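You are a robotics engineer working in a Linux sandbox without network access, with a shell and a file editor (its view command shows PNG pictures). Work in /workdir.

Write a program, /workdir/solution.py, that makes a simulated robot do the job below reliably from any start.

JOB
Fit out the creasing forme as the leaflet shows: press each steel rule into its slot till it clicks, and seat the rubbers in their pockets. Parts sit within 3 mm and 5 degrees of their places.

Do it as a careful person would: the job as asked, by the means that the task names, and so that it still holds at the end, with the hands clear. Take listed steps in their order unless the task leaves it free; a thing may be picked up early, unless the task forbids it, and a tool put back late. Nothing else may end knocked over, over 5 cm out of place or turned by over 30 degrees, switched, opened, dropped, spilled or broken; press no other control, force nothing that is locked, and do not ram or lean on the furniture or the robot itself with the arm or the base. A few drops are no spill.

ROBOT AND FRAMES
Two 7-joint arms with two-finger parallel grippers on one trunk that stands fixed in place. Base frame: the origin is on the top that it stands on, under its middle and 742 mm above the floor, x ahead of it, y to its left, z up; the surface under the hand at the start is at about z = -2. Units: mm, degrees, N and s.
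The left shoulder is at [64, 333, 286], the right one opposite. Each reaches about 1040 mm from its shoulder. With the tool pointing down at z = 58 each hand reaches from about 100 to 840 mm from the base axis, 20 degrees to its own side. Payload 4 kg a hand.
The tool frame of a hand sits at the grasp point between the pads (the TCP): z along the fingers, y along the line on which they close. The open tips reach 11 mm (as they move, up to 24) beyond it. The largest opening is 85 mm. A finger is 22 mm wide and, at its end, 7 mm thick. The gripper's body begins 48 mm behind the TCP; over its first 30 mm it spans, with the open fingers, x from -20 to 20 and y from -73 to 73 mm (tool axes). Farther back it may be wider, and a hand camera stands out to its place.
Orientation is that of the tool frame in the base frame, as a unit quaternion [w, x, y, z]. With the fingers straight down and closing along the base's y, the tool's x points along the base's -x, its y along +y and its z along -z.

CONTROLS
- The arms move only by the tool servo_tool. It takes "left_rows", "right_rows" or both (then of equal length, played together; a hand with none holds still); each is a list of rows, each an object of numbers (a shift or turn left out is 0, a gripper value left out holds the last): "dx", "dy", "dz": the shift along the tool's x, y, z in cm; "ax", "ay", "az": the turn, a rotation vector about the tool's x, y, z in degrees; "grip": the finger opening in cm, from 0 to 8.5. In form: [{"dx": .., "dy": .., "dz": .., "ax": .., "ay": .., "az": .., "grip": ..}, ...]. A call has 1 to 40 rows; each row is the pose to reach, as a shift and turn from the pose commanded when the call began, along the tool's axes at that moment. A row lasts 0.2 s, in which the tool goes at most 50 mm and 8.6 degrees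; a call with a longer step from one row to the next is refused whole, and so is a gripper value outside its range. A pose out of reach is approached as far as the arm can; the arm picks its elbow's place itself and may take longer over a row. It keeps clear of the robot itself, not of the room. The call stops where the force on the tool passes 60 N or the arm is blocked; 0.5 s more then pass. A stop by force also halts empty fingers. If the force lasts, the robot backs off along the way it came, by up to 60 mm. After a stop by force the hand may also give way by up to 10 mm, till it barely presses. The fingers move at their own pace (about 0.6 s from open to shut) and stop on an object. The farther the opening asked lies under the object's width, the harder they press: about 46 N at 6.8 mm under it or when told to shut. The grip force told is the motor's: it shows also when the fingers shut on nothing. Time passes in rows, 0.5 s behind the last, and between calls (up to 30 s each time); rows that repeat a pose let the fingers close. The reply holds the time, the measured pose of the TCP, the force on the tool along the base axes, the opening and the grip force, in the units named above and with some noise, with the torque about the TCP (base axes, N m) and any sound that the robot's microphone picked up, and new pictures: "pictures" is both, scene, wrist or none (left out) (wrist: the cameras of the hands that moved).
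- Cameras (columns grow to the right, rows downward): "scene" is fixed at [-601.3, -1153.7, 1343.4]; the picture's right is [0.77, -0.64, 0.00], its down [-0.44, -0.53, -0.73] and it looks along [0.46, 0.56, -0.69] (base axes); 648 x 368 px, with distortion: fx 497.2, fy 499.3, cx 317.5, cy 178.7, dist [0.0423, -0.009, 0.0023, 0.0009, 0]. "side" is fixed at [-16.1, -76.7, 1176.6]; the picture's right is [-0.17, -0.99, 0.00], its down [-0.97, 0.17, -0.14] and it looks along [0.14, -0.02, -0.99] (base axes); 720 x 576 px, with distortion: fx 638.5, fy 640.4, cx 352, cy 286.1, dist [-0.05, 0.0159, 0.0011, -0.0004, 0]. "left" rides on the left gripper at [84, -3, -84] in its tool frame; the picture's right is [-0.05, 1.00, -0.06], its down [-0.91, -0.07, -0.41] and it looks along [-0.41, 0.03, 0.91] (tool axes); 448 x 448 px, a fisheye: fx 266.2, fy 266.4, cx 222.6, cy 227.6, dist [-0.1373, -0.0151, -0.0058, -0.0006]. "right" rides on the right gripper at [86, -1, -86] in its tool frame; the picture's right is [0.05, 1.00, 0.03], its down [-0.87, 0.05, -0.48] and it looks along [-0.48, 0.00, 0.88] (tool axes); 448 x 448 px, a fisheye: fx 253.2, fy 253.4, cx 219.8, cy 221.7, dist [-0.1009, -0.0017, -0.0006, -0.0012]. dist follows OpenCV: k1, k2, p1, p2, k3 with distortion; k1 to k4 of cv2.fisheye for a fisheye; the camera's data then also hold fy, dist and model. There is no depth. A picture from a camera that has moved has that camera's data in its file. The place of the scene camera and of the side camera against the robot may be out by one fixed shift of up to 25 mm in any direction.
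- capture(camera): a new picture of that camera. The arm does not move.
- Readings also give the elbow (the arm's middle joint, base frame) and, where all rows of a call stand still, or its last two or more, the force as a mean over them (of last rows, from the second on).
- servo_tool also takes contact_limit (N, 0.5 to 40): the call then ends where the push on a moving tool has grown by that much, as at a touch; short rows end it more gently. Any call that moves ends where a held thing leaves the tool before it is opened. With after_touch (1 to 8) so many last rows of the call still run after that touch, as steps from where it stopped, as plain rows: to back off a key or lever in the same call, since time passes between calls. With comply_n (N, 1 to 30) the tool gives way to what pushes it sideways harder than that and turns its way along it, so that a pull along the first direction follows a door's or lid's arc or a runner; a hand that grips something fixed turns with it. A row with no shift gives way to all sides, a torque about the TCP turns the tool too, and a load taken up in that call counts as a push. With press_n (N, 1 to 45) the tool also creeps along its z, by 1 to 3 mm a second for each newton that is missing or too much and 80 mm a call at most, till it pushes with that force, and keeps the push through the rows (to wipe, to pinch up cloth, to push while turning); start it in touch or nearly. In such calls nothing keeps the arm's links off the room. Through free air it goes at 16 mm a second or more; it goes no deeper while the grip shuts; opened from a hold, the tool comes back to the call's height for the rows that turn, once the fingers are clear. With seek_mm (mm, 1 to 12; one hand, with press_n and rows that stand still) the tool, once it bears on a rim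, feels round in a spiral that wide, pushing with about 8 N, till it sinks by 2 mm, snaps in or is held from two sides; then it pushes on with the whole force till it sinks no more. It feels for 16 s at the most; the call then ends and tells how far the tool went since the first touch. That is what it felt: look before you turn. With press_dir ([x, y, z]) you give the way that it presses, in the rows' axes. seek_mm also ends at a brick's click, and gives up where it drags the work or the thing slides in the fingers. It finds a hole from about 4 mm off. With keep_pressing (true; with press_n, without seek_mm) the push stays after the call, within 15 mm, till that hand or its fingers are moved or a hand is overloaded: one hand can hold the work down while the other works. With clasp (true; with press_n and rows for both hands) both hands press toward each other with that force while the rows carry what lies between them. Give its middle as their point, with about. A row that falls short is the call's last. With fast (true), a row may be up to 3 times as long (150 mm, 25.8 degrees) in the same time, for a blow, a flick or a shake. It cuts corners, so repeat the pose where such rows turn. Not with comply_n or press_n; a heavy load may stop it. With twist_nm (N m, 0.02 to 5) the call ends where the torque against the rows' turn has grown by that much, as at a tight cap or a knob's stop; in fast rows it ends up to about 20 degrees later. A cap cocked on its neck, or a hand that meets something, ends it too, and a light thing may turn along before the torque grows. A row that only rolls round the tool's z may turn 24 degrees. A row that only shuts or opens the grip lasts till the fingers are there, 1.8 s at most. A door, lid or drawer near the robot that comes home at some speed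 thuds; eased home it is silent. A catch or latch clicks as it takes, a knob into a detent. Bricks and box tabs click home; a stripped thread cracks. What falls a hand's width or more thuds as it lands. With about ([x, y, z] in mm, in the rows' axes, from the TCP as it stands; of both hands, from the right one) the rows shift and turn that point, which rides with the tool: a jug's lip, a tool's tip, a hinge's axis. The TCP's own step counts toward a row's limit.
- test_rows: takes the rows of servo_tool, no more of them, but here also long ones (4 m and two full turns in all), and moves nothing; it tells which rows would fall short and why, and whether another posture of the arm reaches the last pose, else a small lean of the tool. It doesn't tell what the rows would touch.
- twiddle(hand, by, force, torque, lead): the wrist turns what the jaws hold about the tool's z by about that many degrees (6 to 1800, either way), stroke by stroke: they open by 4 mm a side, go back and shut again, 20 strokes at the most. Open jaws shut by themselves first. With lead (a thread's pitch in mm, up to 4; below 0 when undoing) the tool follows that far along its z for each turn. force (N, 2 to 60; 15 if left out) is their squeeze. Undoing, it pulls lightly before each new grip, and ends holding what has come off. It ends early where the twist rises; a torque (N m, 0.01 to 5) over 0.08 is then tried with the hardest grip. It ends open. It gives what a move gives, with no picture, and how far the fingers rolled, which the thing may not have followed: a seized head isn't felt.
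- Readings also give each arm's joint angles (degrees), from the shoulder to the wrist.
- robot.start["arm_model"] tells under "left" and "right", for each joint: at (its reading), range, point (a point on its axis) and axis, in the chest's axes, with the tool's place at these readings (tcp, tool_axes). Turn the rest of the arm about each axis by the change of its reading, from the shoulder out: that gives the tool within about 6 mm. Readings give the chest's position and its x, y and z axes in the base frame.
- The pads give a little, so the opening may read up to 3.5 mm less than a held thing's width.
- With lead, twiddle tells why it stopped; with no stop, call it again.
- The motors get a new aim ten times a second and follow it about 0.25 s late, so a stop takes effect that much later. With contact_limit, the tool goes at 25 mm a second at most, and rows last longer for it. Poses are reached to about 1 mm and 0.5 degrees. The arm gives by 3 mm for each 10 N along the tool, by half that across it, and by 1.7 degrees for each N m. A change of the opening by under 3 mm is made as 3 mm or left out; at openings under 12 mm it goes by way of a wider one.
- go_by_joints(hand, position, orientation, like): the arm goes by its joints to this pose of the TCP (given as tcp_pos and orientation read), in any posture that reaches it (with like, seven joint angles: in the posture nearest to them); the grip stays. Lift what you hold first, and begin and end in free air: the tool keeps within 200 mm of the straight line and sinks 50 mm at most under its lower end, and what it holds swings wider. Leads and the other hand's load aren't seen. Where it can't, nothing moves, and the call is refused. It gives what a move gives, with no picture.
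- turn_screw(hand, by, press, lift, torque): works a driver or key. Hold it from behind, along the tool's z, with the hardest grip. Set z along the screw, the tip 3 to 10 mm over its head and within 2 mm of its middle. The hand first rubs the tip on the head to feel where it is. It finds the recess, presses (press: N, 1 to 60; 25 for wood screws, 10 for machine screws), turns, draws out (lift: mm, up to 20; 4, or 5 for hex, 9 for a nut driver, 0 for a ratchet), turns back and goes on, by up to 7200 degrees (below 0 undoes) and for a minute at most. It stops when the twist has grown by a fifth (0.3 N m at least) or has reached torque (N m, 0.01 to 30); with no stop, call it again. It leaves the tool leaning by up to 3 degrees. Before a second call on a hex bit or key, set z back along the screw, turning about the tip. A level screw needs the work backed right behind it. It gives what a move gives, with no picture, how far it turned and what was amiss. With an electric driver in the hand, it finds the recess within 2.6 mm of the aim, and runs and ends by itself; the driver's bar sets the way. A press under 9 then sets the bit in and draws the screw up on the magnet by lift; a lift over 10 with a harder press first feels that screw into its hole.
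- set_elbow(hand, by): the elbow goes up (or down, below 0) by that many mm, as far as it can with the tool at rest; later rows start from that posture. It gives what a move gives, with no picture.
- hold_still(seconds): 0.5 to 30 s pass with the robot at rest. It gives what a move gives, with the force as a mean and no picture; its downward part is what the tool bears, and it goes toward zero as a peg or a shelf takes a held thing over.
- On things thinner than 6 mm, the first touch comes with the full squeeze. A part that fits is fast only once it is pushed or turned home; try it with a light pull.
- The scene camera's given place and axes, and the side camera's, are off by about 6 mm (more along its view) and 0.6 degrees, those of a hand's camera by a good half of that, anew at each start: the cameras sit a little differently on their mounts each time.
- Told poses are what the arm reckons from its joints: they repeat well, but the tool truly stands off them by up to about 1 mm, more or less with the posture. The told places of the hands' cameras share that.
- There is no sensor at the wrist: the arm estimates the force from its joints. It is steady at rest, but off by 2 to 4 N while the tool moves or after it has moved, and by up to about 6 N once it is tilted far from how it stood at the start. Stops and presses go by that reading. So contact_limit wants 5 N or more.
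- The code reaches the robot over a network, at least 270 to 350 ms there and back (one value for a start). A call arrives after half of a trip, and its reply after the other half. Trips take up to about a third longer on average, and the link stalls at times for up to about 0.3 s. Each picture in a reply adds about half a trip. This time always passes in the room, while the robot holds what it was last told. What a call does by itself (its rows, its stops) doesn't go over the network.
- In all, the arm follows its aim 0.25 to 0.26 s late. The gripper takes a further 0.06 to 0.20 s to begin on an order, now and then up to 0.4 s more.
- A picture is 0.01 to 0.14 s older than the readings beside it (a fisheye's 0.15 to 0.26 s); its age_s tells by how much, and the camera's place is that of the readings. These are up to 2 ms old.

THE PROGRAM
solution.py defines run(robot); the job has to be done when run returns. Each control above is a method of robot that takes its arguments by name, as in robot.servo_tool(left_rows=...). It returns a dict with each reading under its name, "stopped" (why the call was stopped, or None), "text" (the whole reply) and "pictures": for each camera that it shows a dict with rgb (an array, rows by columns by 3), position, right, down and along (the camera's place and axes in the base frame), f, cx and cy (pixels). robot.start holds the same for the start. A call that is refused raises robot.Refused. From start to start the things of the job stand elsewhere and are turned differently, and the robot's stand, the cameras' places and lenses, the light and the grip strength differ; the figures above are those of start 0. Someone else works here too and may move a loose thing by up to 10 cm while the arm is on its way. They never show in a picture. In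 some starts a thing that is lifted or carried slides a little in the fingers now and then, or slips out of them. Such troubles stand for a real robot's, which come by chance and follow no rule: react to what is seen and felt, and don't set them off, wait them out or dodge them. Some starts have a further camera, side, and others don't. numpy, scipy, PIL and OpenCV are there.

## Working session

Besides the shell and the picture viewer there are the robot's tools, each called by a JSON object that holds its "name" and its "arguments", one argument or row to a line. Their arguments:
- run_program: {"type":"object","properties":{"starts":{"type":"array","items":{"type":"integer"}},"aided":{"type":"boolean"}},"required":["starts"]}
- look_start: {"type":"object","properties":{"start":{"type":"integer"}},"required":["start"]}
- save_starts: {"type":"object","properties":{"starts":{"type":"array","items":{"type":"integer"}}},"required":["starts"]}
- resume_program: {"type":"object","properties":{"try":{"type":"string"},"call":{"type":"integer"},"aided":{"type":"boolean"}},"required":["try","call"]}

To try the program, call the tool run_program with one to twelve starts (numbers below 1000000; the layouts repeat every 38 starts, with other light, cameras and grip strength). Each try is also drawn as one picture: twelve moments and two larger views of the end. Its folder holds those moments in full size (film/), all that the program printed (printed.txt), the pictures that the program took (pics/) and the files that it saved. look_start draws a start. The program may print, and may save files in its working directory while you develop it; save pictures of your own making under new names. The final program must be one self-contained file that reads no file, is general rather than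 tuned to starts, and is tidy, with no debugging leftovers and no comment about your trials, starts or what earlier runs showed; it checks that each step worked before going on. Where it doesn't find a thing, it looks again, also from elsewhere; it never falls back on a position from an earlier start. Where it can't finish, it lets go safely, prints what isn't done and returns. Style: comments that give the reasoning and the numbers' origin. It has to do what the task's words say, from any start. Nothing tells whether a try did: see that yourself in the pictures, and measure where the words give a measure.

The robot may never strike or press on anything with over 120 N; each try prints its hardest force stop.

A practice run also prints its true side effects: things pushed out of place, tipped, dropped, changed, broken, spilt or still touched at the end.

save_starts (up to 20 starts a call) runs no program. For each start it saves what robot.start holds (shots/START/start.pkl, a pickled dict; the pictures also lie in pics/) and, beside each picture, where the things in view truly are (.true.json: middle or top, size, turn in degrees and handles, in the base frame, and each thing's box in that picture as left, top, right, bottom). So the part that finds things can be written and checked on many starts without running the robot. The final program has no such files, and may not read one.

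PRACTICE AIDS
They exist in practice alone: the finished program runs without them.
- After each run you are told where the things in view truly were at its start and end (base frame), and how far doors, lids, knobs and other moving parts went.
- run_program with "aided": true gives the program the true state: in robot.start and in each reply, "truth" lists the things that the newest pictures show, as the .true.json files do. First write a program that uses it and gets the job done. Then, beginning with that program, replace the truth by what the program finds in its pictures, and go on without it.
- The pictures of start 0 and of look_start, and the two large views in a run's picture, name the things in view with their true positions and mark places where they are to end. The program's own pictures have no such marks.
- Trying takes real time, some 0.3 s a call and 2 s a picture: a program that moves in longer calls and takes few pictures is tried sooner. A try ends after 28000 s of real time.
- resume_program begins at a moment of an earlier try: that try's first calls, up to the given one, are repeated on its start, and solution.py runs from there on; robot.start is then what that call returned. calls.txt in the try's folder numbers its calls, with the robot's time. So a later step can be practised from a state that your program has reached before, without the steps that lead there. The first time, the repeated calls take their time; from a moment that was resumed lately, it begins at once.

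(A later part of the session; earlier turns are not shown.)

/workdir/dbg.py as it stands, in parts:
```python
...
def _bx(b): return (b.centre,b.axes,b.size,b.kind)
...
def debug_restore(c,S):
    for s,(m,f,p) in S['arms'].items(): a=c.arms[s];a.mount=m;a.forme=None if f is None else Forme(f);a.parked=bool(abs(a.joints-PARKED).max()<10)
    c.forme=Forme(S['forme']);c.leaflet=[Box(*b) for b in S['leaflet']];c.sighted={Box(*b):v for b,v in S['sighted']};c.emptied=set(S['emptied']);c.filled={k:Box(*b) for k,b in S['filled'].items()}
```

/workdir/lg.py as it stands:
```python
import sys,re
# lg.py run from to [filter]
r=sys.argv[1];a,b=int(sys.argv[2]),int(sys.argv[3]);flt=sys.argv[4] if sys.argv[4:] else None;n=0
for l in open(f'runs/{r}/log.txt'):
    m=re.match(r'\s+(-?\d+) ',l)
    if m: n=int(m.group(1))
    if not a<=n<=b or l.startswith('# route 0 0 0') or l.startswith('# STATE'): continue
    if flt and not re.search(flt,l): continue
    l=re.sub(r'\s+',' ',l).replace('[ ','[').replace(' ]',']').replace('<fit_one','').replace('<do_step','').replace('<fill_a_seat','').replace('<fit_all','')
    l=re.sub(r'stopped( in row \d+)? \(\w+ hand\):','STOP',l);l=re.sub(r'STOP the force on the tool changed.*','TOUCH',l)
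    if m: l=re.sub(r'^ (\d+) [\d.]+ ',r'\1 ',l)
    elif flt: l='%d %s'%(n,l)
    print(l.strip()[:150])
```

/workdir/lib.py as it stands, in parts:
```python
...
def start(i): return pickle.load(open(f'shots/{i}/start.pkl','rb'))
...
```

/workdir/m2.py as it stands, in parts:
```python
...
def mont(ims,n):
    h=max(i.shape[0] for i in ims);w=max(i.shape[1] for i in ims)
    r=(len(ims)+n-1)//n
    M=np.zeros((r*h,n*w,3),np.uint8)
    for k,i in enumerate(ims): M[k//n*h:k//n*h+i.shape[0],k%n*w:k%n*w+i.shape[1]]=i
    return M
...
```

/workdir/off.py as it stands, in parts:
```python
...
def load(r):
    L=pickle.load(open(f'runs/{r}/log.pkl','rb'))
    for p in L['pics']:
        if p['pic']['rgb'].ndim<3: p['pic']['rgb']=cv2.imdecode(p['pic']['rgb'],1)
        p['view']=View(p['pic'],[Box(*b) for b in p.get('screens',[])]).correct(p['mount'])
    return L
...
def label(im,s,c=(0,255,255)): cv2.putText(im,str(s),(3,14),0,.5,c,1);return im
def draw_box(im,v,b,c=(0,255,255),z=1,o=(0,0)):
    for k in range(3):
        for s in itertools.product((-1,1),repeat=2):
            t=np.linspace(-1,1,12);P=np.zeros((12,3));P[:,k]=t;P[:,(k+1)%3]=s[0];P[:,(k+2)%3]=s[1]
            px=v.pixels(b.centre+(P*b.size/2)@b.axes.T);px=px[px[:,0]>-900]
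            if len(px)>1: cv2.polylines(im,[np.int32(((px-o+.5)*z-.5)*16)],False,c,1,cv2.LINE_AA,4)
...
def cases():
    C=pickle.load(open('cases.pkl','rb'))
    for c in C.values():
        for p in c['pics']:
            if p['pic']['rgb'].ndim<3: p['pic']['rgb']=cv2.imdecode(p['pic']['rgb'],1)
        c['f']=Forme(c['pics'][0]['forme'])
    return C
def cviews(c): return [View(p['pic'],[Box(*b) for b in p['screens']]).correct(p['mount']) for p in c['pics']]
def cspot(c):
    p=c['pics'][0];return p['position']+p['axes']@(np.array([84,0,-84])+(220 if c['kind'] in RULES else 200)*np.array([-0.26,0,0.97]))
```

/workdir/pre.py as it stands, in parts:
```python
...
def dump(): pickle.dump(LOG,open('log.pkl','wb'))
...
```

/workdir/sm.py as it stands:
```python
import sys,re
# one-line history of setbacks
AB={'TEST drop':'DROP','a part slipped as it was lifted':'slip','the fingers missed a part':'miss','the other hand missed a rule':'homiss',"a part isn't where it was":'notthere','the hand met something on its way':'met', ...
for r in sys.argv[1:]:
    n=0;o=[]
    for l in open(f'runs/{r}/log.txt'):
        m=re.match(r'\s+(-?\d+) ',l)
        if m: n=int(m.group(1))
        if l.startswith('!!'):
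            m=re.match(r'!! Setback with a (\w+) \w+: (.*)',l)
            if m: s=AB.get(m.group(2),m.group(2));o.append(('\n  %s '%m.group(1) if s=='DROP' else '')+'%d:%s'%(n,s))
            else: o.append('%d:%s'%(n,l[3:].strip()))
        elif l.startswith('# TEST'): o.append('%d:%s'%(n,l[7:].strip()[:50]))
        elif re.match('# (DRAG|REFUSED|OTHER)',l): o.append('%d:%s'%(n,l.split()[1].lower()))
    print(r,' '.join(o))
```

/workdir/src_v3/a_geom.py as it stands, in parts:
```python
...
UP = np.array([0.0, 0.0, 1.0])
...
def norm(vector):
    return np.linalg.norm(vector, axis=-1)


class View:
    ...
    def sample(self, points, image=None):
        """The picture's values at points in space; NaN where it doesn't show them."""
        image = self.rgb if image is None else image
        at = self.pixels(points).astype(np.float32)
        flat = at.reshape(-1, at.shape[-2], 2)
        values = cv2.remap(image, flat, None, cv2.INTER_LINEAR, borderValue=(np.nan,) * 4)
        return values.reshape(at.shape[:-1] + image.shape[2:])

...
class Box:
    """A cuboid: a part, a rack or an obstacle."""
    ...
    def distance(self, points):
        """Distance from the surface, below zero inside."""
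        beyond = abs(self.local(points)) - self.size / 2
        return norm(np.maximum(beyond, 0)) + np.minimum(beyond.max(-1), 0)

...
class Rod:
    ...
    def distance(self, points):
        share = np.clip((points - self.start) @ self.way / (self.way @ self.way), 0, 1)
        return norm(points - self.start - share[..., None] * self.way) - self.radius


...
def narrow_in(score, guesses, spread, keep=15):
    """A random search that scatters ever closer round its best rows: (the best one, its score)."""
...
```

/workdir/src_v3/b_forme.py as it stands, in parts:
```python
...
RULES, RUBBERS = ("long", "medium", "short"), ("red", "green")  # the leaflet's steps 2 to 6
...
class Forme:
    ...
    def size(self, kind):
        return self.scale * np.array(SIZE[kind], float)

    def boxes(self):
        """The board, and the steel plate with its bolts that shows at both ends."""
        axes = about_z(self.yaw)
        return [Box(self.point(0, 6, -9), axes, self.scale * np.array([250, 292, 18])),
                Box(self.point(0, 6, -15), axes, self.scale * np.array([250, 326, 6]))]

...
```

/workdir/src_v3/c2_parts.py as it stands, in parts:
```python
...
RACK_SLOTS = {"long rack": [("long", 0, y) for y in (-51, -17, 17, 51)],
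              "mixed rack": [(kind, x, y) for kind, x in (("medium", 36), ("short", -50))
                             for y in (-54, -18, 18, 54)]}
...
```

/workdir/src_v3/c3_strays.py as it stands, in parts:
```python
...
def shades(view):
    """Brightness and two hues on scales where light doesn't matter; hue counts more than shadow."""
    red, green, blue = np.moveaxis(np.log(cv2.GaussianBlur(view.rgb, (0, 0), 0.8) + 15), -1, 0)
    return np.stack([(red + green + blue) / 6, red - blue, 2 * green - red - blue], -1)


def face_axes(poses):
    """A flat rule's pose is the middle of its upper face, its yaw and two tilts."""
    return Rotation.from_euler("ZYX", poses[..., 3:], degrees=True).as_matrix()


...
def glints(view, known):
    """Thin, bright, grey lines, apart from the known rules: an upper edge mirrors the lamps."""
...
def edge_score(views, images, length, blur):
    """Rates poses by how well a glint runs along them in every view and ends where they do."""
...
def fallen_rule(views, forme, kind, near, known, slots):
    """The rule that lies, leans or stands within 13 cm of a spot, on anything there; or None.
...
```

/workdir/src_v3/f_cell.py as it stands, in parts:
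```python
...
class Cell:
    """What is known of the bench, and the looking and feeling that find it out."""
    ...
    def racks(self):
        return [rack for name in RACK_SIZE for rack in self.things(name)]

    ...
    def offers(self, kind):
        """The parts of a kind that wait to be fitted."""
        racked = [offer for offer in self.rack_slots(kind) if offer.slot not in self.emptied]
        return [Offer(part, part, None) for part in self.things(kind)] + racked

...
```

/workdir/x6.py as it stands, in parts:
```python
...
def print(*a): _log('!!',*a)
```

```bash
cd /workdir && grep -h "SHORT \(red\|green\)" runs/024*/log.txt | awk '{printf "%s %.1f %.1f | ", substr($3,1,1),$4,$5} END {print ""}'; echo; grep -h "SHORT \(red\|green\)" runs/026*/log.txt | awk '{printf "%s %.1f %.1f | ", substr($3,1,1),$4,$5} END {print ""}'; cat t_ins.py; cat mkcases.py; cat t_route.py
```

```text
r 2.2 -0.7 | r 0.3 0.3 | r 2.2 -0.4 | r 2.2 -2.3 | g 3.1 -0.4 | g 1.7 -0.1 | r 1.7 0.5 | r 2.3 -0.2 | r 3.1 -0.1 | r 1.5 0.4 | g 1.6 -0.3 | g 2.1 -0.1 | r 0.5 0.5 | r 1.1 1.1 | r 1.4 -0.1 | r 2.4 0.1 | g 1.3 -0.1 | g 1.3 0.2 | r 0.4 0.4 | r 3.5 0.4 | r 2.6 0.2 | r 1.4 1.4 | g 0.3 0.3 | g 2.5 0.1 | r 0.1 0.1 | r 2.1 0.1 | r 0.1 0.1 | r 2.7 0.1 | g 2.5 -0.0 | g 0.3 0.3 | g 5.1 2.1 | r -0.3 -0.3 | r -0.1 -0.1 | r 2.4 0.1 | r 0.7 0.7 | g 0.1 0.1 | g 2.5 -0.1 | 

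r -3.0 -3.0 | r 1.5 -0.2 | r 0.8 0.8 | r 1.0 1.0 | r -0.0 -0.0 | r 0.6 0.6 | g 0.3 0.3 | g 2.3 -0.3 | r 0.0 0.0 | r 0.3 0.3 | r 1.9 -1.4 | r 0.1 0.1 | r 1.9 0.0 | r -0.1 -0.1 | r 0.1 0.1 | r 3.2 -0.1 | r 7.0 3.8 | g -0.0 -0.0 | g 4.2 2.2 | g 5.4 2.0 | r -0.0 -0.0 | r -0.2 -0.2 | r 5.5 2.8 | r 4.6 4.4 | r 2.8 -0.6 | r 0.5 0.5 | r 4.9 2.7 | g 0.1 0.1 | g 2.2 -0.3 | 
from off import *
import re,os
for r in sorted(os.listdir('runs')):
    if r[:3] not in sys.argv[1:]: continue
    P={p['call']:p for p in pickle.load(open(f'runs/{r}/log.pkl','rb'))['pics'] if 'inspect' in p['who']};n=0;o=[];p=None
    for l in open(f'runs/{r}/log.txt'):
        m=re.match(r'\s+(-?\d+) ',l)
        if m: n=int(m.group(1));p=P.get(n,p)
        if l.startswith('# INSPECT'):
            v=[float(x) for x in re.findall(r'-?\d+\.?\d*(?:e-?\d+)?',l)];f=Forme(p['forme']);c=f.point(v[0],v[1],5)
            T=[t for t in p['truth'] if t['name'].startswith('ej') and norm(t['centre']-c)<8]
            if T:
                t=T[0]['tilt'];t=min(t,180-t);o.append((t,round(abs(v[7])),round(v[6],1)))
    print(r,'flat:',sorted(x[1] for x in o if x[0]<2),'z',min(x[2] for x in o),max(x[2] for x in o if x[0]<2),'tilted:',[x for x in o if x[0]>=2]) if o else 0
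from off import *
# collects every look_round (3 views) that follows a setback with a rule
import re
out={}
for r in sys.argv[1:]:
    L=pickle.load(open(f'runs/{r}/log.pkl','rb'));P=L['pics'];n=0
    for l in open(f'runs/{r}/log.txt'):
        m=re.match(r'\s+(-?\d+) ',l)
        if m: n=int(m.group(1))
        m=re.match(r'!! Setback with a (\w+) \w+: (.*)',l)
        if m:
            Q=[p for p in P if p['call']>n][:3]
            if len(Q)==3 and all('look_round' in p['who'] for p in Q):
                out[r[:3]+'_'+r[9:],n]=dict(kind=m.group(1),why=m.group(2),pics=Q,state=L['states'][max(k for k in L['states'] if k<=n)])
old=pickle.load(open('cases.pkl','rb')) if os.path.exists('cases.pkl') else {}
old.update(out);pickle.dump(old,open('cases.pkl','wb'));print(len(old))
from off import *
import off
R_=[]
def debug(*a):
    if a[0].startswith('route'): R_.append(a)
off.debug=debug;off.debug_reply=lambda *a:None
Ls=pickle.load(open('layouts.pkl','rb'))
class R: pass
for i in map(int,sys.argv[1:]) if sys.argv[1:] else Ls:
    l=Ls[i];r=R();r.start=start(i);c=Cell(r);c.forme=Forme(l['forme']);c.leaflet=[Box(*b) for b in l['leaflet']]
    for b in l['things']: c.sighted[Box(*b)]={1,2,3},1
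    for a in c.arms.values(): a.forme=c.forme
    for s,a in c.arms.items(): a.joints=PARKED;a.parked=True
    t0=time.time();o=[];H=[];off_=0
    def go(arm,j,holds):
        global off_
        arm.holds=holds
        try: C=arm.route(j)
        except Trouble: o.append('NOWAY');arm.joints=j;return
        P=np.vstack([forward(arm.side,np.linspace(a,b,20))[2] for a,b in zip(C,C[1:])])
        if R_[-1][0]!='route': o.append('*' if holds else '.')
        if holds: H.append(P[:,2].max());off_+=not all(c.forme.bench().is_under(p) for p in P)
        arm.joints=j
    for kind in RULES+RUBBERS:
        while c.free_seats(kind):
            P=[(plan_pick(c,p,lambda *a:0),p,t,s) for p,t,s in c.offers(kind)]
            G=[p for p in P if p[0]]
            if not G: o.append('FAIL %s %s'%(kind,[(p[1].centre[:2].round(),plan_drag(c,p[1])[:2].round()) for p in P]));break
            (cost,arm,g,j),p,t,s=max(G,key=lambda p:p[0][0]-3*p[0][1].parked)
            oth=c.arms[OTHER[arm.side]]
            if not oth.parked: go(oth,PARKED,False)
            arm.opening=g.opening;go(arm,j,False);arm.opening=g.width
            _,j2,seat,_=easiest_seat(c,arm,g,j);go(arm,j2,True)
            if s is None: del c.sighted[t]
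            else: c.emptied.add(s)
            c.filled[seat]=c.forme.seated(kind,seat)
            for a in c.arms.values(): a.parked=a is not arm
            o.append(arm.side[0].upper()+('%s%.0f(%s%d)'%(kind[0],cost,'E'*(g.yaw%180>0),g.pitch) if cost>7 else ''))
        o.append('|')
    print(i,'%.0fs'%(time.time()-t0),''.join(o),np.sort(H)[::-1][:5].round(),off_,all(c.forme.bench().is_under(Box(*b).centre) for b in l['things']))
```

```bash
cd /workdir && python3 mkcases.py 026_start11 026_start8 026_start14 026_start16 && cat vc.py && cat t_edge.py && python3 sm.py 026_start14 026_start16 | cut -c1-260
```

```text
237
from off import *
# vc.py cols n crop run:call,call ... -> the first n pictures after each call (upper middle crop)
cols,n,h=map(int,sys.argv[1:4]);ims=[]
for a in sys.argv[4:]:
    r,cs=a.split(':');P=pickle.load(open(f'runs/{r}/log.pkl','rb'))['pics']
    for c in cs.split(','):
        for p in [p for p in P if p['call']>=int(c)][:n]:
            im=bgr(cv2.imdecode(p['pic']['rgb'],1));y0=max(0,(180 if 'look_at' in p['who'] else 250)-h//2);y0=min(y0,448-h)
            ims.append(label(im[y0:y0+h,224-h//2:224+h//2].copy(),r[9:]+':%d'%p['call']))
cv2.imwrite('v/a.png',mont(ims,cols))
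from off import *
import off
off.debug=off.debug_reply=lambda *a:None
C=cases();ims=[]
S=pickle.load(open('runs/021_start5/log.pkl','rb'))['start']
class R: start=S
for k,c in C.items():
    if c['kind'] not in RULES or (sys.argv[1:] and k[0][:3] not in sys.argv[1:]): continue
    if 'missed' in c['why'] and k not in [('023_1',818),('023_1',865),('023_9',976),('023_9',1220),('023_8',1370),('023_8',1267),('023_6',2200),('023_1',949)]: continue
    cell=Cell(R);debug_restore(cell,c['state']);V=cviews(c);spot=cspot(c)
    known=[o.part for kk in RULES for o in cell.offers(kk) if o.slot and not ('slipped' in c['why'] and norm((o.part.centre-spot)[:2])<15)]+[b for b in cell.filled.values() if b.kind in RULES]
    a,s,b,g=fallen_rule(V,c['f'],c['kind'],spot,known)
    print(k,c['kind'],c['why'][:12],'flat %.2f d%.0f z%.1f'%(s,norm((a.centre-spot)[:2]),a.top-c['f'].table),'| edge %.2f d%.0f z%.1f p%.0f'%(g,norm((b.centre-spot)[:2]),b.top-c['f'].table,np.degrees(b.axes[2,0])))
    v=V[1];im=bgr(v.rgb)
    if s>.33: draw_box(im,v,Box(a.centre,a.axes,a.size+[4,0,4]),(0,255,255))
    if g>.25: draw_box(im,v,Box(b.centre,b.axes,b.size+[4,0,4]),(0,0,255))
    ims.append(label(im[80:280,124:324].copy(),'%s:%d %.2f %.2f'%(k[0][4:],k[1],s,g)))
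cv2.imwrite('v/a.png',mont(ims,8))
026_start14 
  long 57:DROP 92:ok long 
  long 102:DROP 140:refused 141:refused 154:ok long 
  long 164:DROP 258:ok long 
  long 268:DROP 318:ok long 323:notthere 334:notthere 351:refused 
  medium 354:DROP 374:miss 414:ok medium 
  medium 429:DROP 708:refused 709:refused 710:refused 711:refused 938:ok medium 
  medium 948:DROP 953:refused 954:refused 955:refused 1101:refused 1102:refused 1102:refused 1103:refused 1485:noclick 1524:refused 1525:refused 1550:ok medium 
  medium 1560:DROP 1584:slip 1603:slip 1628:slip 1643:slip 1658:slip 1673:slip 1692:slip 1712:slip 1733:slip 1755:miss 1782:slip 1790:FAILED medium too many setbacks with a medium rule 
  short 1803:DROP 1831:ok short 
  short 1843:DROP 1886:ok short 
  short 1897:DROP 1923:refused 1924:stopped 1944:refused 1945:refused 1947:refused 1947:refused 1994:noclick 2044:ok short 
  short 2059:DROP 2130:noclick 2151:refused 2152:refused 2177:ok short 
  red 2191:DROP 2223:ok red 
  red 2233:DROP 2277:ok red 
  red 2290:DROP 2301:drag 2343:ok red 
  red 2357:DROP 2387:ok red 
  green 2409:DROP 2423:drag 2449:drag 2474:drag 2525:refused 2526:refused 2527:refused 2528:refused 2553:drag 2578:drag 2596:drag 2623:drag 2648:drag 2674:drag 2699:drag 2751:drag 2775:FAILED green too many setbacks with a green rubber 2787:All rules are click
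026_start16 
  long 55:DROP 66:drag 66:a part is out of reach 125:drag 125:a part is out of reach 182:drag 182:a part is out of reach 238:drag 238:a part is out of reach 295:drag 295:a part is out of reach 351:drag 351:a part is out of reach 408:drag 408:a part is out of r
  medium 705:DROP 1005:refused 1006:refused 1007:refused 1008:refused 1213:ok medium 
  medium 1223:DROP 1445:refused 1446:refused 1447:refused 1448:refused 1764:ok medium 
  medium 1774:DROP 1820:miss 1895:noclick 1917:refused 1918:refused 1936:met 1965:refused 1993:ok medium 
  medium 2014:DROP 2080:noclick 2131:ok medium 
  short 2143:DROP 2319:refused 2334:drag 2334:a part is out of reach 2513:refused 2514:refused 2615:refused 2615:refused 2616:refused 2616:refused 2619:refused 2620:refused 2621:refused 2624:FAILED short the arm falls short of a pose 
  red 2635:DROP 2661:ok red 
  red 2674:DROP 2707:ok red 
  red 2718:DROP 2749:ok red 
  red 2759:DROP 2785:ok red 2824:ok red 
  green 2843:DROP 2871:ok green 
  green 2881:DROP 2892:drag 2944:ok green 2982:ok green 3018:refused 3030:ok red 3047:All rules are clicked in and all rubbers seated.
```

```bash
cd /workdir && python3 vc.py 6 3 270 026_start14:430,949 026_start16:706,1224,2144,56
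```

```text
(no output)
```

View /workdir/v/a.png

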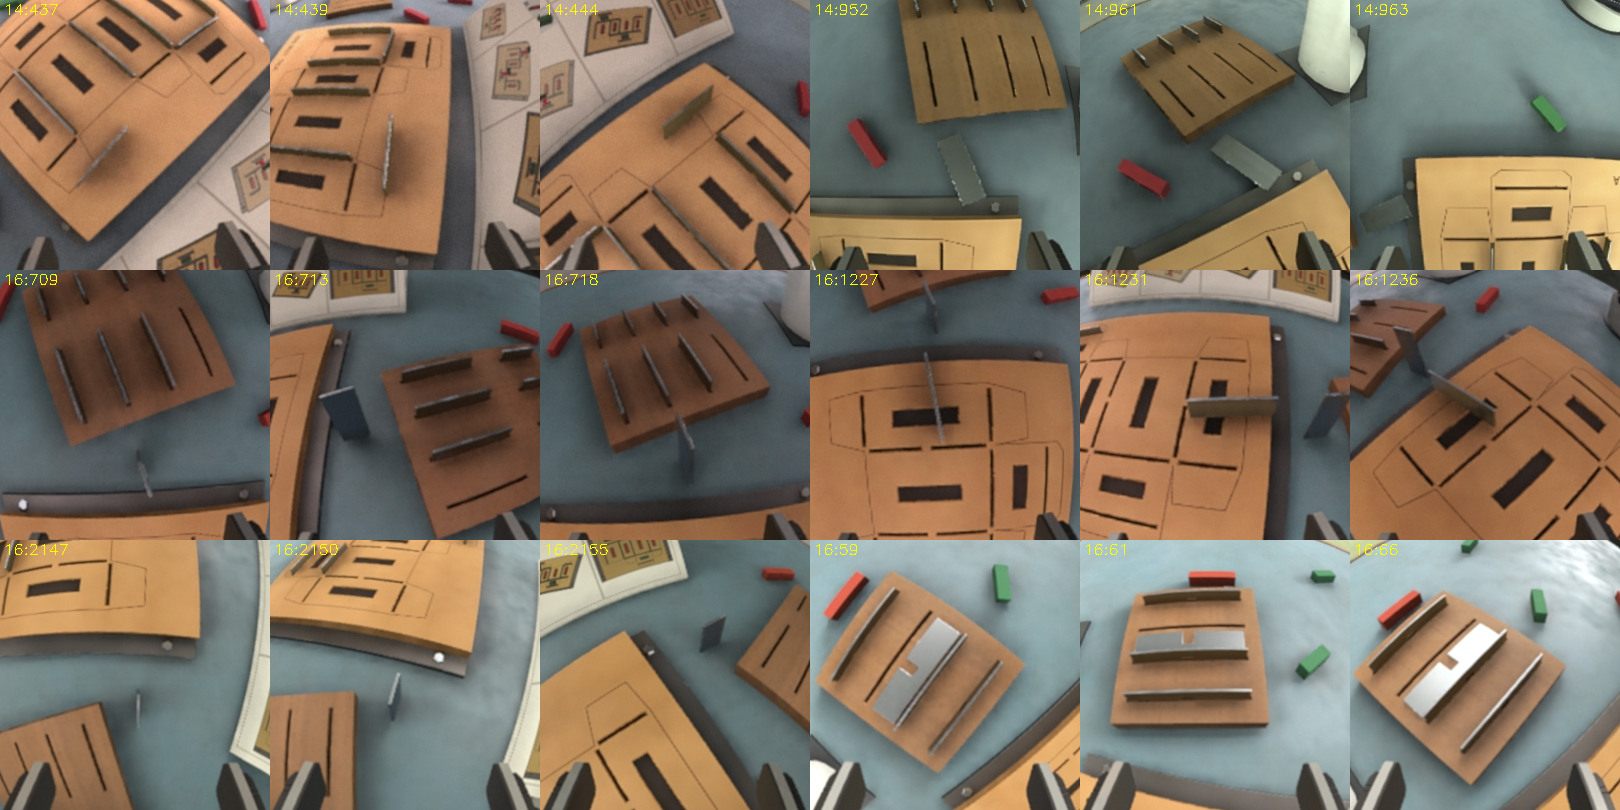

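```bash
cd /workdir && python3 lg.py 026_start14 430 446 'plate|edge'; python3 lg.py 026_start14 949 1000 'plate|edge'; python3 lg.py 026_start16 706 720 'plate|edge';python3 lg.py 026_start16 1224 1260 'plate|edge'
cat > t_rule.py <<'E'
from off import *
import off
LOG=[]
off.debug=lambda *a:LOG.append(a);off.debug_reply=lambda *a:None
S=pickle.load(open('shots/5/start.pkl','rb'))
class R: start=S
def rule_cases():
    C=cases();seen=[]
    for k,c in C.items():
        if c['kind'] not in RULES: continue
        spot=cspot(c)
        if not('TEST' in c['why'] or "brought" in c['why'] or 'other hand' in c['why']) and any(r==k[0] and kk==c['kind'] and norm(s-spot)<45 and k[1]-n<400 for r,kk,s,n in seen): continue
        if "isn't where" in c['why']: continue
        seen.append((k[0],c['kind'],spot,k[1]))
        cell=Cell(R);St=dict(c['state']);St['sighted']=[(b,({1,2,3},1)) for b,v in St['sighted'] if 'rack' in b[3] and (not isinstance(v,tuple) or len(v[0])>1 or v[1]==0)];debug_restore(cell,St)
        if any(e[0] not in RULES for e in cell.emptied): cell.emptied={(RACK_SLOTS[a][n][0],n) if a in RACK_SLOTS else (a,n) for a,n in cell.emptied}
        c['cell']=cell;c['spot']=spot;c['V']=cviews(c)
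        c['known']=[o.part for kk in RULES for o in cell.offers(kk) if o.slot]+[b for b in cell.filled.values() if b.kind in RULES]
        yield k,c
if __name__=='__main__':
    out={}
    for k,c in rule_cases():
        LOG.clear();t=time.time();r=fallen_rule(c['V'],c['f'],c['kind'],c['spot'],c['known'],[])
        out[k]=(r and off._bx(r),list(LOG));print(k,c['kind'],c['why'][:12],[(a[0],round(a[2],2)) for a in LOG],r is not None,'%.0fs'%(time.time()-t),flush=True)
    pickle.dump(out,open('old_rule.pkl','wb'))
E
python3 t_rule.py > o1.txt 2>&1; wc -l o1.txt; grep -c True o1.txt; grep "edge" o1.txt | sed 's/np.float64//g' | cut -c1-110; tail -3 o1.txt
```

```text
444 # plate [464.53 -214.52 4.67 90.73 -9.06 22.04] 0.24193305
444 # edge [475.88 -246.93 10.52 141.56 11.74 0.] 0.06937273
961 # plate [242.5 -276.21 2.19 106.09 -2.79 1.75] 0.48244992
969 # plate [243.39 -277.09 3.24 105.7 -3.19 -0.65] 0.4195138
978 # plate [295.71 -307.17 12.54 78.5 -1.73 -8.94] 0.23385341
978 # edge [470.81 -317.98 55.43 46.44 -13.08 0.] 0.15939271
986 # plate [115.76 -307.25 9.77 103.47 -14.41 -21.52] 0.29263148
986 # edge [239.12 -275.28 36.05 20.66 -10.36 0.] 0.09166034
996 # plate [108.09 -358.06 -0.32 68.56 11.53 -12.74] 0.23616606
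996 # edge [301.52 -304.94 37.14 13.87 18.13 0.] 0.110087186
718 # plate [261.95 -151.16 -5.51 114.38 -7.39 -49.25] 0.22415388
718 # edge [377.18 -121.81 1.13 181.84 1.48 0.] 0.10300421
1236 # plate [300.99 -150.86 -0.57 45.6 -7.21 -3.03] 0.19735973
1236 # edge [276.62 -71.35 40.36 94.07 1.08 0.] 0.35979623
1245 # plate [108.7 -7.62 8.41 176.82 -11.9 12.56] 0.18448858
1245 # edge [299.9 3.67 9.32 171.56 -12.8 0.] 0.10458099
1254 # plate [469.64 -184.51 11.77 81.41 2.42 -52.24] 0.28642115
1254 # edge [362.36 -121.12 3.83 183.64 5.9 0.] 0.20459196
8 o1.txt
0
    cell=Cell(R);St=dict(c['state']);St['sighted']=[(b,({1,2,3},1)) for b,v in St['sighted'] if 'rack' in b[3] and (not isinstance(v,tuple) or len(v[0])>1 or v[1]==0)];debug_restore(cell,St)
                                                                                                                                               ~~~^^^^^^
TypeError: object of type 'int' has no len()
```

```bash
cd /workdir && python3 lg.py 026_start14 949 972 | cut -c1-130; grep FORME runs/026_start16/log.txt;  python3 - <<'E'
import pickle
C=pickle.load(open('cases.pkl','rb'));s=set()
for k,c in C.items():
    if k[0][:3] not in s: s.add(k[0][:3]);print(k,c['state']['sighted'][0][1],c['state']['emptied'])
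E
```

```text
949 l move<back_off<let_go [259.7 -302.3 108.4] y-89.4 t10 g 12.0 0 F [0 -2 0]
950 l go_by_joints<leg<travel [259.1 -247.2 132.3] y-89.9 t15 g 12.0 0 F [-1 -2 0]
951 l grip<look_at<look_round [259. -247.3 132.2] y-89.9 t15 g 85.2 0 F [-1 -2 0]
952 picture 214 look_at<look_round<look_for_rule
# route 0 1 0 -1.7275296582931503
953 l go_by_joints<leg<leg [218.7 -421.4 374.4] y-81.7 t60 g 85.2 0 F [1 0 -2]
# REFUSED [227.82 -405.1 669.92] [65.1 31.42 -15.22 81.72 -11.7 8.5 20.14] [71. 20.95 -15.03 81.15 -30.79 -26. 24.69]
954 l go_by_joints<leg<leg [216.2 -438.8 527.3] y-51.5 t81 g 85.2 0 F [3 -1 0]
# REFUSED [227.82 -405.1 669.92] [68.05 26.19 -15.13 81.44 -21.24 -8.75 22.41] [71. 20.95 -15.03 81.15 -30.79 -26. 24.69]
955 l go_by_joints<leg<leg [220.5 -428.2 600.4] y17.5 t90 g 85.2 0 F [2 -2 -2]
# REFUSED [227.82 -405.1 669.92] [69.52 23.57 -15.08 81.29 -26.02 -17.38 23.55] [71. 20.95 -15.03 81.15 -30.79 -26. 24.69]
956 l move<settle<leg [225.6 -412.8 646.5] y50.7 t97 g 85.2 0 F [2 -1 -2]
957 l move<settle<leg [225.7 -412.8 646.6] y50.7 t97 g 85.2 0 F [2 -1 -2]
958 l move<settle<leg [225.7 -412.8 646.5] y50.7 t97 g 85.2 0 F [2 -1 -2]
# no view [259.41 -306.6 14.13] the arm falls short of a pose
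959 l go_by_joints<leg<leg [346.2 -349.7 266.] y-101.9 t52 g 85.2 0 F [2 -1 -2]
960 l go_by_joints<leg<leg [310.9 -208.4 86.1] y-117.3 t45 g 85.2 0 F [2 -3 2]
961 picture 215 look_at<look_round<look_for_rule
# plate [242.5 -276.21 2.19 106.09 -2.79 1.75] 0.48244992
962 l go_by_joints<leg<travel [238.6 -168. 132.2] y179.7 t15 g 85.2 0 F [0 -2 -1]
963 picture 216 look_at<look_round<look_for_rule
964 l go_by_joints<leg<travel [173.2 -163.8 146.] y148.1 t15 g 85.2 0 F [2 -2 1]
965 picture 217 look_at<look_round<look_for_rule
# route 0 0.06 0 -1.7275294464393056
966 l go_by_joints<leg<leg [218.4 -106.1 84.6] y179.5 t13 g 85.2 0 F [1 -2 0]
967 l go_by_joints<leg<leg [275.8 -112.3 115.5] y-149.9 t45 g 85.2 0 F [0 -2 -2]
968 l go_by_joints<leg<travel [271. -107.5 86.4] y-147.1 t45 g 85.2 0 F [2 -3 -1]
969 picture 218 look_at<look_round<look_for_rule
# plate [243.39 -277.09 3.24 105.7 -3.19 -0.65] 0.4195138
970 l go_by_joints<leg<leg [528.3 363.1 251.8] y-42.7 t25 g 85.2 0 F [1 -2 0]
971 l go_by_joints<leg<leg [400.4 610.7 348.6] y13.0 t13 g 85.2 0 F [0 -3 0]
972 l go_by_joints<leg<leg [155.8 712.9 452.8] y75.6 t0 g 85.2 0 F [0 -1 -1]
# FORME left [291.97  47.01  16.01  -3.25   1.07] 1.069298073469189 -2.1336774359213493
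# FORME right [292.23  45.95  16.5   -3.16   1.07] 1.0709036114408546 1.5245953952619207
('023_1', 54) (1, np.float64(5.239441128837525)) set()
('018_5', 120) (3, np.float64(1.9152378640843464)) {('long rack', 1), ('long rack', 2), ('long rack', 3)}
('026_11', 54) ({(np.float64(16.0), np.float64(2.0), np.float64(15.0)), (np.float64(12.0), np.float64(13.0), np.float64(15.0)), (np.float64(10.0), np.float64(3.0), np.float64(9.0)), (np.float64(12.0), np.float64(-13.0), np.float64(15.0)), (np.float64(4.0), np.float64(5.0), np.float64(15.0)), (np.float64(4.0), np.float64(-5.0), np.float64(15.0))}, np.float64(1.933723888821793)) set()
```

```bash
cd /workdir && sed -i "s/(not isinstance(v,tuple) or len(v\[0\])>1 or v\[1\]==0)/((v[0] if isinstance(v[0],int) else len(v[0]))>1 or v[1]==0)/" t_rule.py && timeout 570 python3 t_rule.py > o1.txt 2>&1; wc -l o1.txt; grep -c True o1.txt; grep "edge" o1.txt | sed 's/np.float..//g' | cut -c1-110; tail -3 o1.txt
```

```text
5 o1.txt
1
    out[k]=(r and off._bx(r),list(LOG));print(k,c['kind'],c['why'][:12],[(a[0],round(a[2],2)) for a in LOG],r is not None,'%.0fs'%(time.time()-t),flush=True)
                                        ~~~~~^^^^^^^^^^^^^^^^^^^^^^^^^^^^^^^^^^^^^^^^^^^^^^^^^^^^^^^^^^^^^^^^^^^^^^^^^^^^^^^^^^^^^^^^^^^^^^^^^^^^^^^^^^^^^^^^
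TypeError: print() got an unexpected keyword argument 'flush'
```

```bash
cd /workdir && sed -i "s/,flush=True)/)/" t_rule.py && timeout 570 python3 t_rule.py > o1.txt 2>&1; wc -l o1.txt; grep -c True o1.txt; grep "edge" o1.txt | sed 's/np.float..//g' | cut -c1-110; tail -3 o1.txt
```

```text
99 o1.txt
85
('023_1', 655) short TEST drop [('plate', (0.25)), ('edge', (0.56))] True 2s
('023_1', 818) short the fingers  [('plate', (0.26)), ('edge', (0.49))] True 2s
('023_1', 949) short the fingers  [('plate', (0.25)), ('edge', (0.42))] True 2s
('023_6', 55) long TEST drop [('plate', (0.22)), ('edge', (0.24))] True 2s
('023_6', 1177) medium TEST drop [('plate', (0.23)), ('edge', (0.51))] True 2s
('023_6', 1771) medium TEST drop [('plate', (0.26)), ('edge', (0.23))] False 2s
('023_6', 2058) short TEST drop [('plate', (0.27)), ('edge', (0.43))] True 2s
('023_6', 2200) short the fingers  [('plate', (0.26)), ('edge', (0.59))] True 2s
('023_8', 55) long TEST drop [('plate', (0.2)), ('edge', (0.49))] True 2s
('023_8', 460) long a part slipp [('plate', (0.26)), ('edge', (0.62))] True 2s
('023_8', 979) medium TEST drop [('plate', (0.3)), ('edge', (0.53))] True 2s
('023_9', 119) long TEST drop [('plate', (0.19)), ('edge', (0.4))] True 2s
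('023_9', 296) long a part slipp [('plate', (0.27)), ('edge', (0.59))] True 2s
('023_9', 543) medium TEST drop [('plate', (0.28)), ('edge', (0.09))] False 2s
('023_9', 844) short TEST drop [('plate', (0.28)), ('edge', (0.47))] True 2s
('023_9', 976) short the fingers  [('plate', (0.28)), ('edge', (0.4))] False 2s
('023_9', 1474) short the fingers  [('plate', (0.28)), ('edge', (0.1))] False 2s
('018_5', 296) long the arm was  [('plate', (0.22)), ('edge', (0.05))] False 2s
('018_4', 288) short a part slipp [('plate', (0.24)), ('edge', (0.33))] False 2s
('018_7', 255) short it found no  [('plate', (0.23)), ('edge', (0.28))] True 2s
('026_11', 133) long a part slipp [('plate', (0.21)), ('edge', (0.06))] False 2s
('026_11', 156) long TEST drop [('plate', (0.24)), ('edge', (0.43))] True 2s
('026_11', 864) medium TEST drop [('plate', (0.26)), ('edge', (0.47))] True 2s
('026_11', 963) medium TEST drop [('plate', (0.22)), ('edge', (0.51))] True 2s
('026_11', 1021) medium a rule doesn [('plate', (0.19)), ('edge', (0.48))] True 2s
('026_11', 1113) medium TEST drop [('plate', (0.26)), ('edge', (0.47))] True 2s
('026_11', 1167) short TEST drop [('plate', (0.24)), ('edge', (0.55))] True 2s
('026_11', 1236) short the arm was  [('plate', (0.31)), ('edge', (0.13))] False 2s
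('026_11', 1335) short a rule doesn [('plate', (0.28)), ('edge', (0.5))] True 2s
('026_11', 1557) short a rule doesn [('plate', (0.18)), ('edge', (0.3))] False 2s
('026_8', 189) long TEST drop [('plate', (0.31)), ('edge', (0.39))] True 2s
('026_8', 283) medium TEST drop [('plate', (0.21)), ('edge', (0.53))] True 3s
('026_8', 482) medium a rule doesn [('plate', (0.21)), ('edge', (0.6))] True 3s
('026_14', 57) long TEST drop [('plate', (0.2)), ('edge', (0.27))] True 2s
('026_14', 164) long TEST drop [('plate', (0.22)), ('edge', (0.2))] False 2s
('026_14', 429) medium TEST drop [('plate', (0.26)), ('edge', (0.08))] False 2s
('026_14', 1485) medium a rule doesn [('plate', (0.23)), ('edge', (0.41))] True 2s
('026_14', 1803) short TEST drop [('plate', (0.23)), ('edge', (0.67))] True 2s
('026_14', 1994) short a rule doesn [('plate', (0.31)), ('edge', (0.21))] False 2s
('026_14', 2130) short a rule doesn [('plate', (0.31)), ('edge', (0.24))] True 2s
('026_16', 705) medium TEST drop [('plate', (0.21)), ('edge', (0.11))] False 3s
('026_16', 1223) medium TEST drop [('plate', (0.22)), ('edge', (0.36))] True 2s
('026_16', 1895) medium a rule doesn [('plate', (0.18)), ('edge', (0.5))] True 3s
('026_16', 2143) short TEST drop [('plate', (0.22)), ('edge', (0.12))] False 2s
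('026_16', 1895) medium a rule doesn [('plate', np.float32(0.18)), ('edge', np.float32(0.5))] True 3s
('026_16', 2014) medium TEST drop [('plate', np.float32(0.54))] True 2s
('026_16', 2143) short TEST drop [('plate', np.float32(0.22)), ('edge', np.float32(0.12))] False 2s
```

```bash
cd /workdir && cat > t_sil.py <<'E'
from t_rule import *
def side_score(views, length, height, gap):
    outs = np.array([(0, 0, 1), (0, 0, -1), (1, 0, 0), (-1, 0, 0)], float)
    alongs = abs(outs[:, ::-1])
    shares = np.array([-0.36, -0.14, 0.14, 0.36])
    rim = (outs[:, None] / 2 + shares[:, None] * alongs[:, None] - UP / 2) * [length, 0, height]
    images = [shades(view) for view in views]
    def score(poses):
        axes = face_axes(poses).swapaxes(1, 2)
        points = poses[:, None, None, :3] + rim @ axes[:, None]
        out, along, seen = outs @ axes, alongs @ axes, []
        for view, image in zip(views, images):
            normal = np.cross(along, points[:, :, 1] - view.place)
            normal /= norm(normal)[..., None]
            facing = (normal * out).sum(-1, keepdims=True)
            inner = points - (out * np.minimum(gap / abs(facing), 9))[:, :, None]
            outer = points + (normal * np.sign(facing) * (gap + 1.2 - 1.2 * abs(facing)))[:, :, None]
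            inner, outer = (view.sample(p.reshape(-1, 16, 3), image).reshape(-1, 4, 4, 3) for p in (inner, outer))
            own = inner.mean(2, keepdims=True)
            contrast = norm(outer - inner) / (norm(inner - own).mean(2, keepdims=True) + 0.5*norm(own - own.mean(1,keepdims=True)).mean(1,keepdims=True) + 0.03)
            sides = np.nan_to_num(contrast / (contrast + 2)).mean(2)
            seen.append((sides.mean(1) + sides.min(1)) / 2)
        return (2*np.mean(seen, 0) + np.min(seen, 0)) / 3
    return score
def fit_side(views,length,height,guesses,known):
    spread=np.array([2,2,2,3,2,0])
    def masked(f):
        def g(p):
            s=f(p)
            for b in known: s=s*(b.distance(p[:,:3]-5*UP)>7)
            return s
        return g
    pose = narrow_in(masked(side_score(views, length,height, 3.5)), guesses, spread, 100)[0]
    pose, score = narrow_in(side_score(views, length,height, 1.6), pose[None], spread / 2, 40)
    return pose,score
if __name__=='__main__':
  O=pickle.load(open('old_rule.pkl','rb'));ims=[]
  for k,c in rule_cases():
    if len(O[k][1])<2: continue
    t=time.time();f=c['f'];size=f.size(c['kind']);o=[]
    G=np.random.default_rng(0).uniform([-120,-120,0,0,0,0],[120,120,0,180,0,0],(60000,6));G[:,:3]+=[*c['spot'][:2],f.table]
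    for b in f.boxes()[::-1]+c['cell'].racks(): G[b.distance(G[:,:3]*[1,1,0]+b.centre*UP)<0,2]=b.top
    e=O[k][1][1];res=[]
    for L,H in ((size[0],size[2]),(size[2],size[0])):
        pose,s=fit_side(c['V'],L,H,G+[0,0,H,0,0,0],c['known'])
        g=edge_score(c['V'],[glints(v,c['known']) for v in c['V']],L,1)(pose[None])[0]
        o.append('%.2f g%.2f foot%.0f d%.0f'%(s,g,pose[2]-H-f.table,norm(pose[:3]-e[1][:3])));ax=face_axes(pose);res.append((s,Box(pose[:3]-ax[:,2]*H/2,ax,[L+3,0,H+3])))
    print(k,c['kind'][0],c['why'][:8],'old %.2f z%.0f'%(e[2],e[1][2]-f.table),'|',' | '.join(o),'%.0fs'%(time.time()-t))
    v=c['V'][1];im=bgr(v.rgb);s,b=max(res,key=lambda r:r[0]);draw_box(im,v,b,(0,255,255))
    ims.append(label(im[70:290,114:334].copy(),'%s:%d %.2f'%(k[0][4:],k[1],s)))
  cv2.imwrite('v/a.png',mont(ims,8))
E
timeout 575 python3 -u t_sil.py
```

```text
('023_1', 655) s TEST dro old 0.56 z39 | 0.55 g0.28 foot13 d4 | 0.43 g-0.07 foot-13 d15 2s
('023_1', 818) s the fing old 0.49 z38 | 0.47 g0.03 foot9 d8 | 0.38 g-0.02 foot-2 d12 2s
('023_1', 949) s the fing old 0.42 z38 | 0.51 g0.21 foot14 d1 | 0.34 g-0.05 foot-11 d220 2s
('023_6', 55) l TEST dro old 0.24 z22 | 0.54 g0.02 foot-2 d2 | 0.27 g-0.03 foot2 d131 2s
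('023_6', 1177) m TEST dro old 0.51 z33 | 0.42 g0.22 foot11 d2 | 0.41 g-0.01 foot17 d101 2s
('023_6', 1771) m TEST dro old 0.23 z51 | 0.52 g0.00 foot12 d113 | 0.42 g0.00 foot15 d123 2s
('023_6', 2058) s TEST dro old 0.43 z23 | 0.52 g-0.00 foot4 d102 | 0.40 g-0.00 foot11 d176 2s
('023_6', 2200) s the fing old 0.59 z29 | 0.48 g0.11 foot13 d34 | 0.46 g-0.03 foot1 d191 2s
('023_8', 55) l TEST dro old 0.49 z40 | 0.45 g0.04 foot18 d3 | 0.32 g-0.05 foot24 d76 2s
('023_8', 460) l a part s old 0.62 z31 | 0.46 g0.30 foot3 d5 | 0.34 g-0.01 foot-9 d88 2s
('023_8', 979) m TEST dro old 0.53 z26 | 0.42 g0.17 foot1 d6 | 0.41 g-0.01 foot19 d84 2s
('023_9', 119) l TEST dro old 0.40 z32 | 0.43 g-0.07 foot-12 d114 | 0.33 g-0.00 foot22 d144 2s
('023_9', 296) l a part s old 0.59 z33 | 0.54 g0.14 foot14 d6 | 0.30 g-0.00 foot15 d147 2s
('023_9', 543) m TEST dro old 0.09 z17 | 0.44 g0.00 foot20 d41 | 0.34 g-0.03 foot10 d76 2s
('023_9', 844) s TEST dro old 0.47 z26 | 0.51 g0.10 foot-7 d8 | 0.40 g0.09 foot-5 d13 2s
('023_9', 976) s the fing old 0.40 z27 | 0.50 g0.02 foot-0 d3 | 0.35 g-0.07 foot23 d76 2s
('023_9', 1474) s the fing old 0.10 z30 | 0.52 g-0.03 foot1 d148 | 0.41 g-0.02 foot25 d95 2s
('018_5', 296) l the arm  old 0.05 z26 | 0.37 g-0.00 foot10 d186 | 0.36 g-0.01 foot12 d175 2s
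('018_4', 288) s a part s old 0.33 z9 | 0.44 g-0.06 foot20 d70 | 0.42 g-0.00 foot23 d199 2s
('018_7', 255) s it found old 0.28 z18 | 0.41 g-0.20 foot2 d97 | 0.39 g-0.13 foot-12 d102 2s
('026_11', 133) l a part s old 0.06 z11 | 0.34 g-0.00 foot-5 d174 | 0.29 g0.00 foot19 d162 2s
('026_11', 156) l TEST dro old 0.43 z36 | 0.29 g-0.04 foot-5 d37 | 0.32 g0.04 foot17 d72 2s
('026_11', 864) m TEST dro old 0.47 z38 | 0.53 g0.15 foot13 d3 | 0.42 g-0.03 foot-3 d106 2s
('026_11', 963) m TEST dro old 0.51 z21 | 0.28 g-0.05 foot5 d57 | 0.27 g-0.03 foot10 d119 2s
('026_11', 1021) m a rule d old 0.48 z28 | 0.43 g0.10 foot13 d7 | 0.35 g-0.06 foot13 d139 2s
('026_11', 1113) m TEST dro old 0.47 z25 | 0.33 g-0.01 foot-0 d84 | 0.28 g-0.05 foot19 d111 2s
('026_11', 1167) s TEST dro old 0.55 z22 | 0.47 g-0.05 foot10 d76 | 0.49 g-0.01 foot3 d41 2s
('026_11', 1236) s the arm  old 0.13 z55 | 0.37 g-0.02 foot2 d189 | 0.45 g0.00 foot-1 d174 2s
('026_11', 1335) s a rule d old 0.50 z27 | 0.44 g-0.01 foot20 d50 | 0.43 g-0.00 foot8 d50 2s
('026_11', 1557) s a rule d old 0.30 z22 | 0.44 g0.01 foot-2 d205 | 0.35 g0.01 foot14 d147 2s
('026_8', 189) l TEST dro old 0.39 z40 | 0.39 g0.07 foot11 d6 | 0.30 g0.00 foot20 d118 2s
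('026_8', 283) m TEST dro old 0.53 z42 | 0.44 g0.13 foot15 d4 | 0.33 g0.00 foot21 d84 2s
('026_8', 482) m a rule d old 0.60 z30 | 0.37 g-0.00 foot6 d81 | 0.37 g-0.03 foot17 d103 2s
('026_14', 57) l TEST dro old 0.27 z25 | 0.40 g0.04 foot0 d3 | 0.25 g0.00 foot-2 d74 2s
('026_14', 164) l TEST dro old 0.20 z23 | 0.50 g0.00 foot15 d112 | 0.36 g-0.00 foot23 d149 2s
('026_14', 429) m TEST dro old 0.08 z57 | 0.54 g0.04 foot18 d181 | 0.32 g0.00 foot15 d166 2s
('026_14', 1485) m a rule d old 0.41 z35 | 0.49 g0.25 foot10 d2 | 0.42 g0.03 foot21 d52 2s
('026_14', 1803) s TEST dro old 0.67 z39 | 0.51 g0.49 foot14 d2 | 0.48 g0.07 foot18 d20 2s
('026_14', 1994) s a rule d old 0.21 z30 | 0.44 g0.00 foot18 d57 | 0.40 g-0.00 foot8 d52 2s
('026_14', 2130) s a rule d old 0.24 z29 | 0.52 g-0.00 foot-4 d127 | 0.33 g-0.00 foot24 d113 2s
('026_16', 705) m TEST dro old 0.11 z5 | 0.44 g-0.01 foot-6 d95 | 0.43 g-0.00 foot19 d175 2s
('026_16', 1223) m TEST dro old 0.36 z44 | 0.44 g0.08 foot17 d2 | 0.32 g0.12 foot-3 d79 2s
('026_16', 1895) m a rule d old 0.50 z31 | 0.45 g0.08 foot14 d7 | 0.34 g0.02 foot14 d53 2s
('026_16', 2143) s TEST dro old 0.12 z46 | 0.42 g-0.04 foot-1 d145 | 0.50 g0.04 foot-6 d120 2s
```

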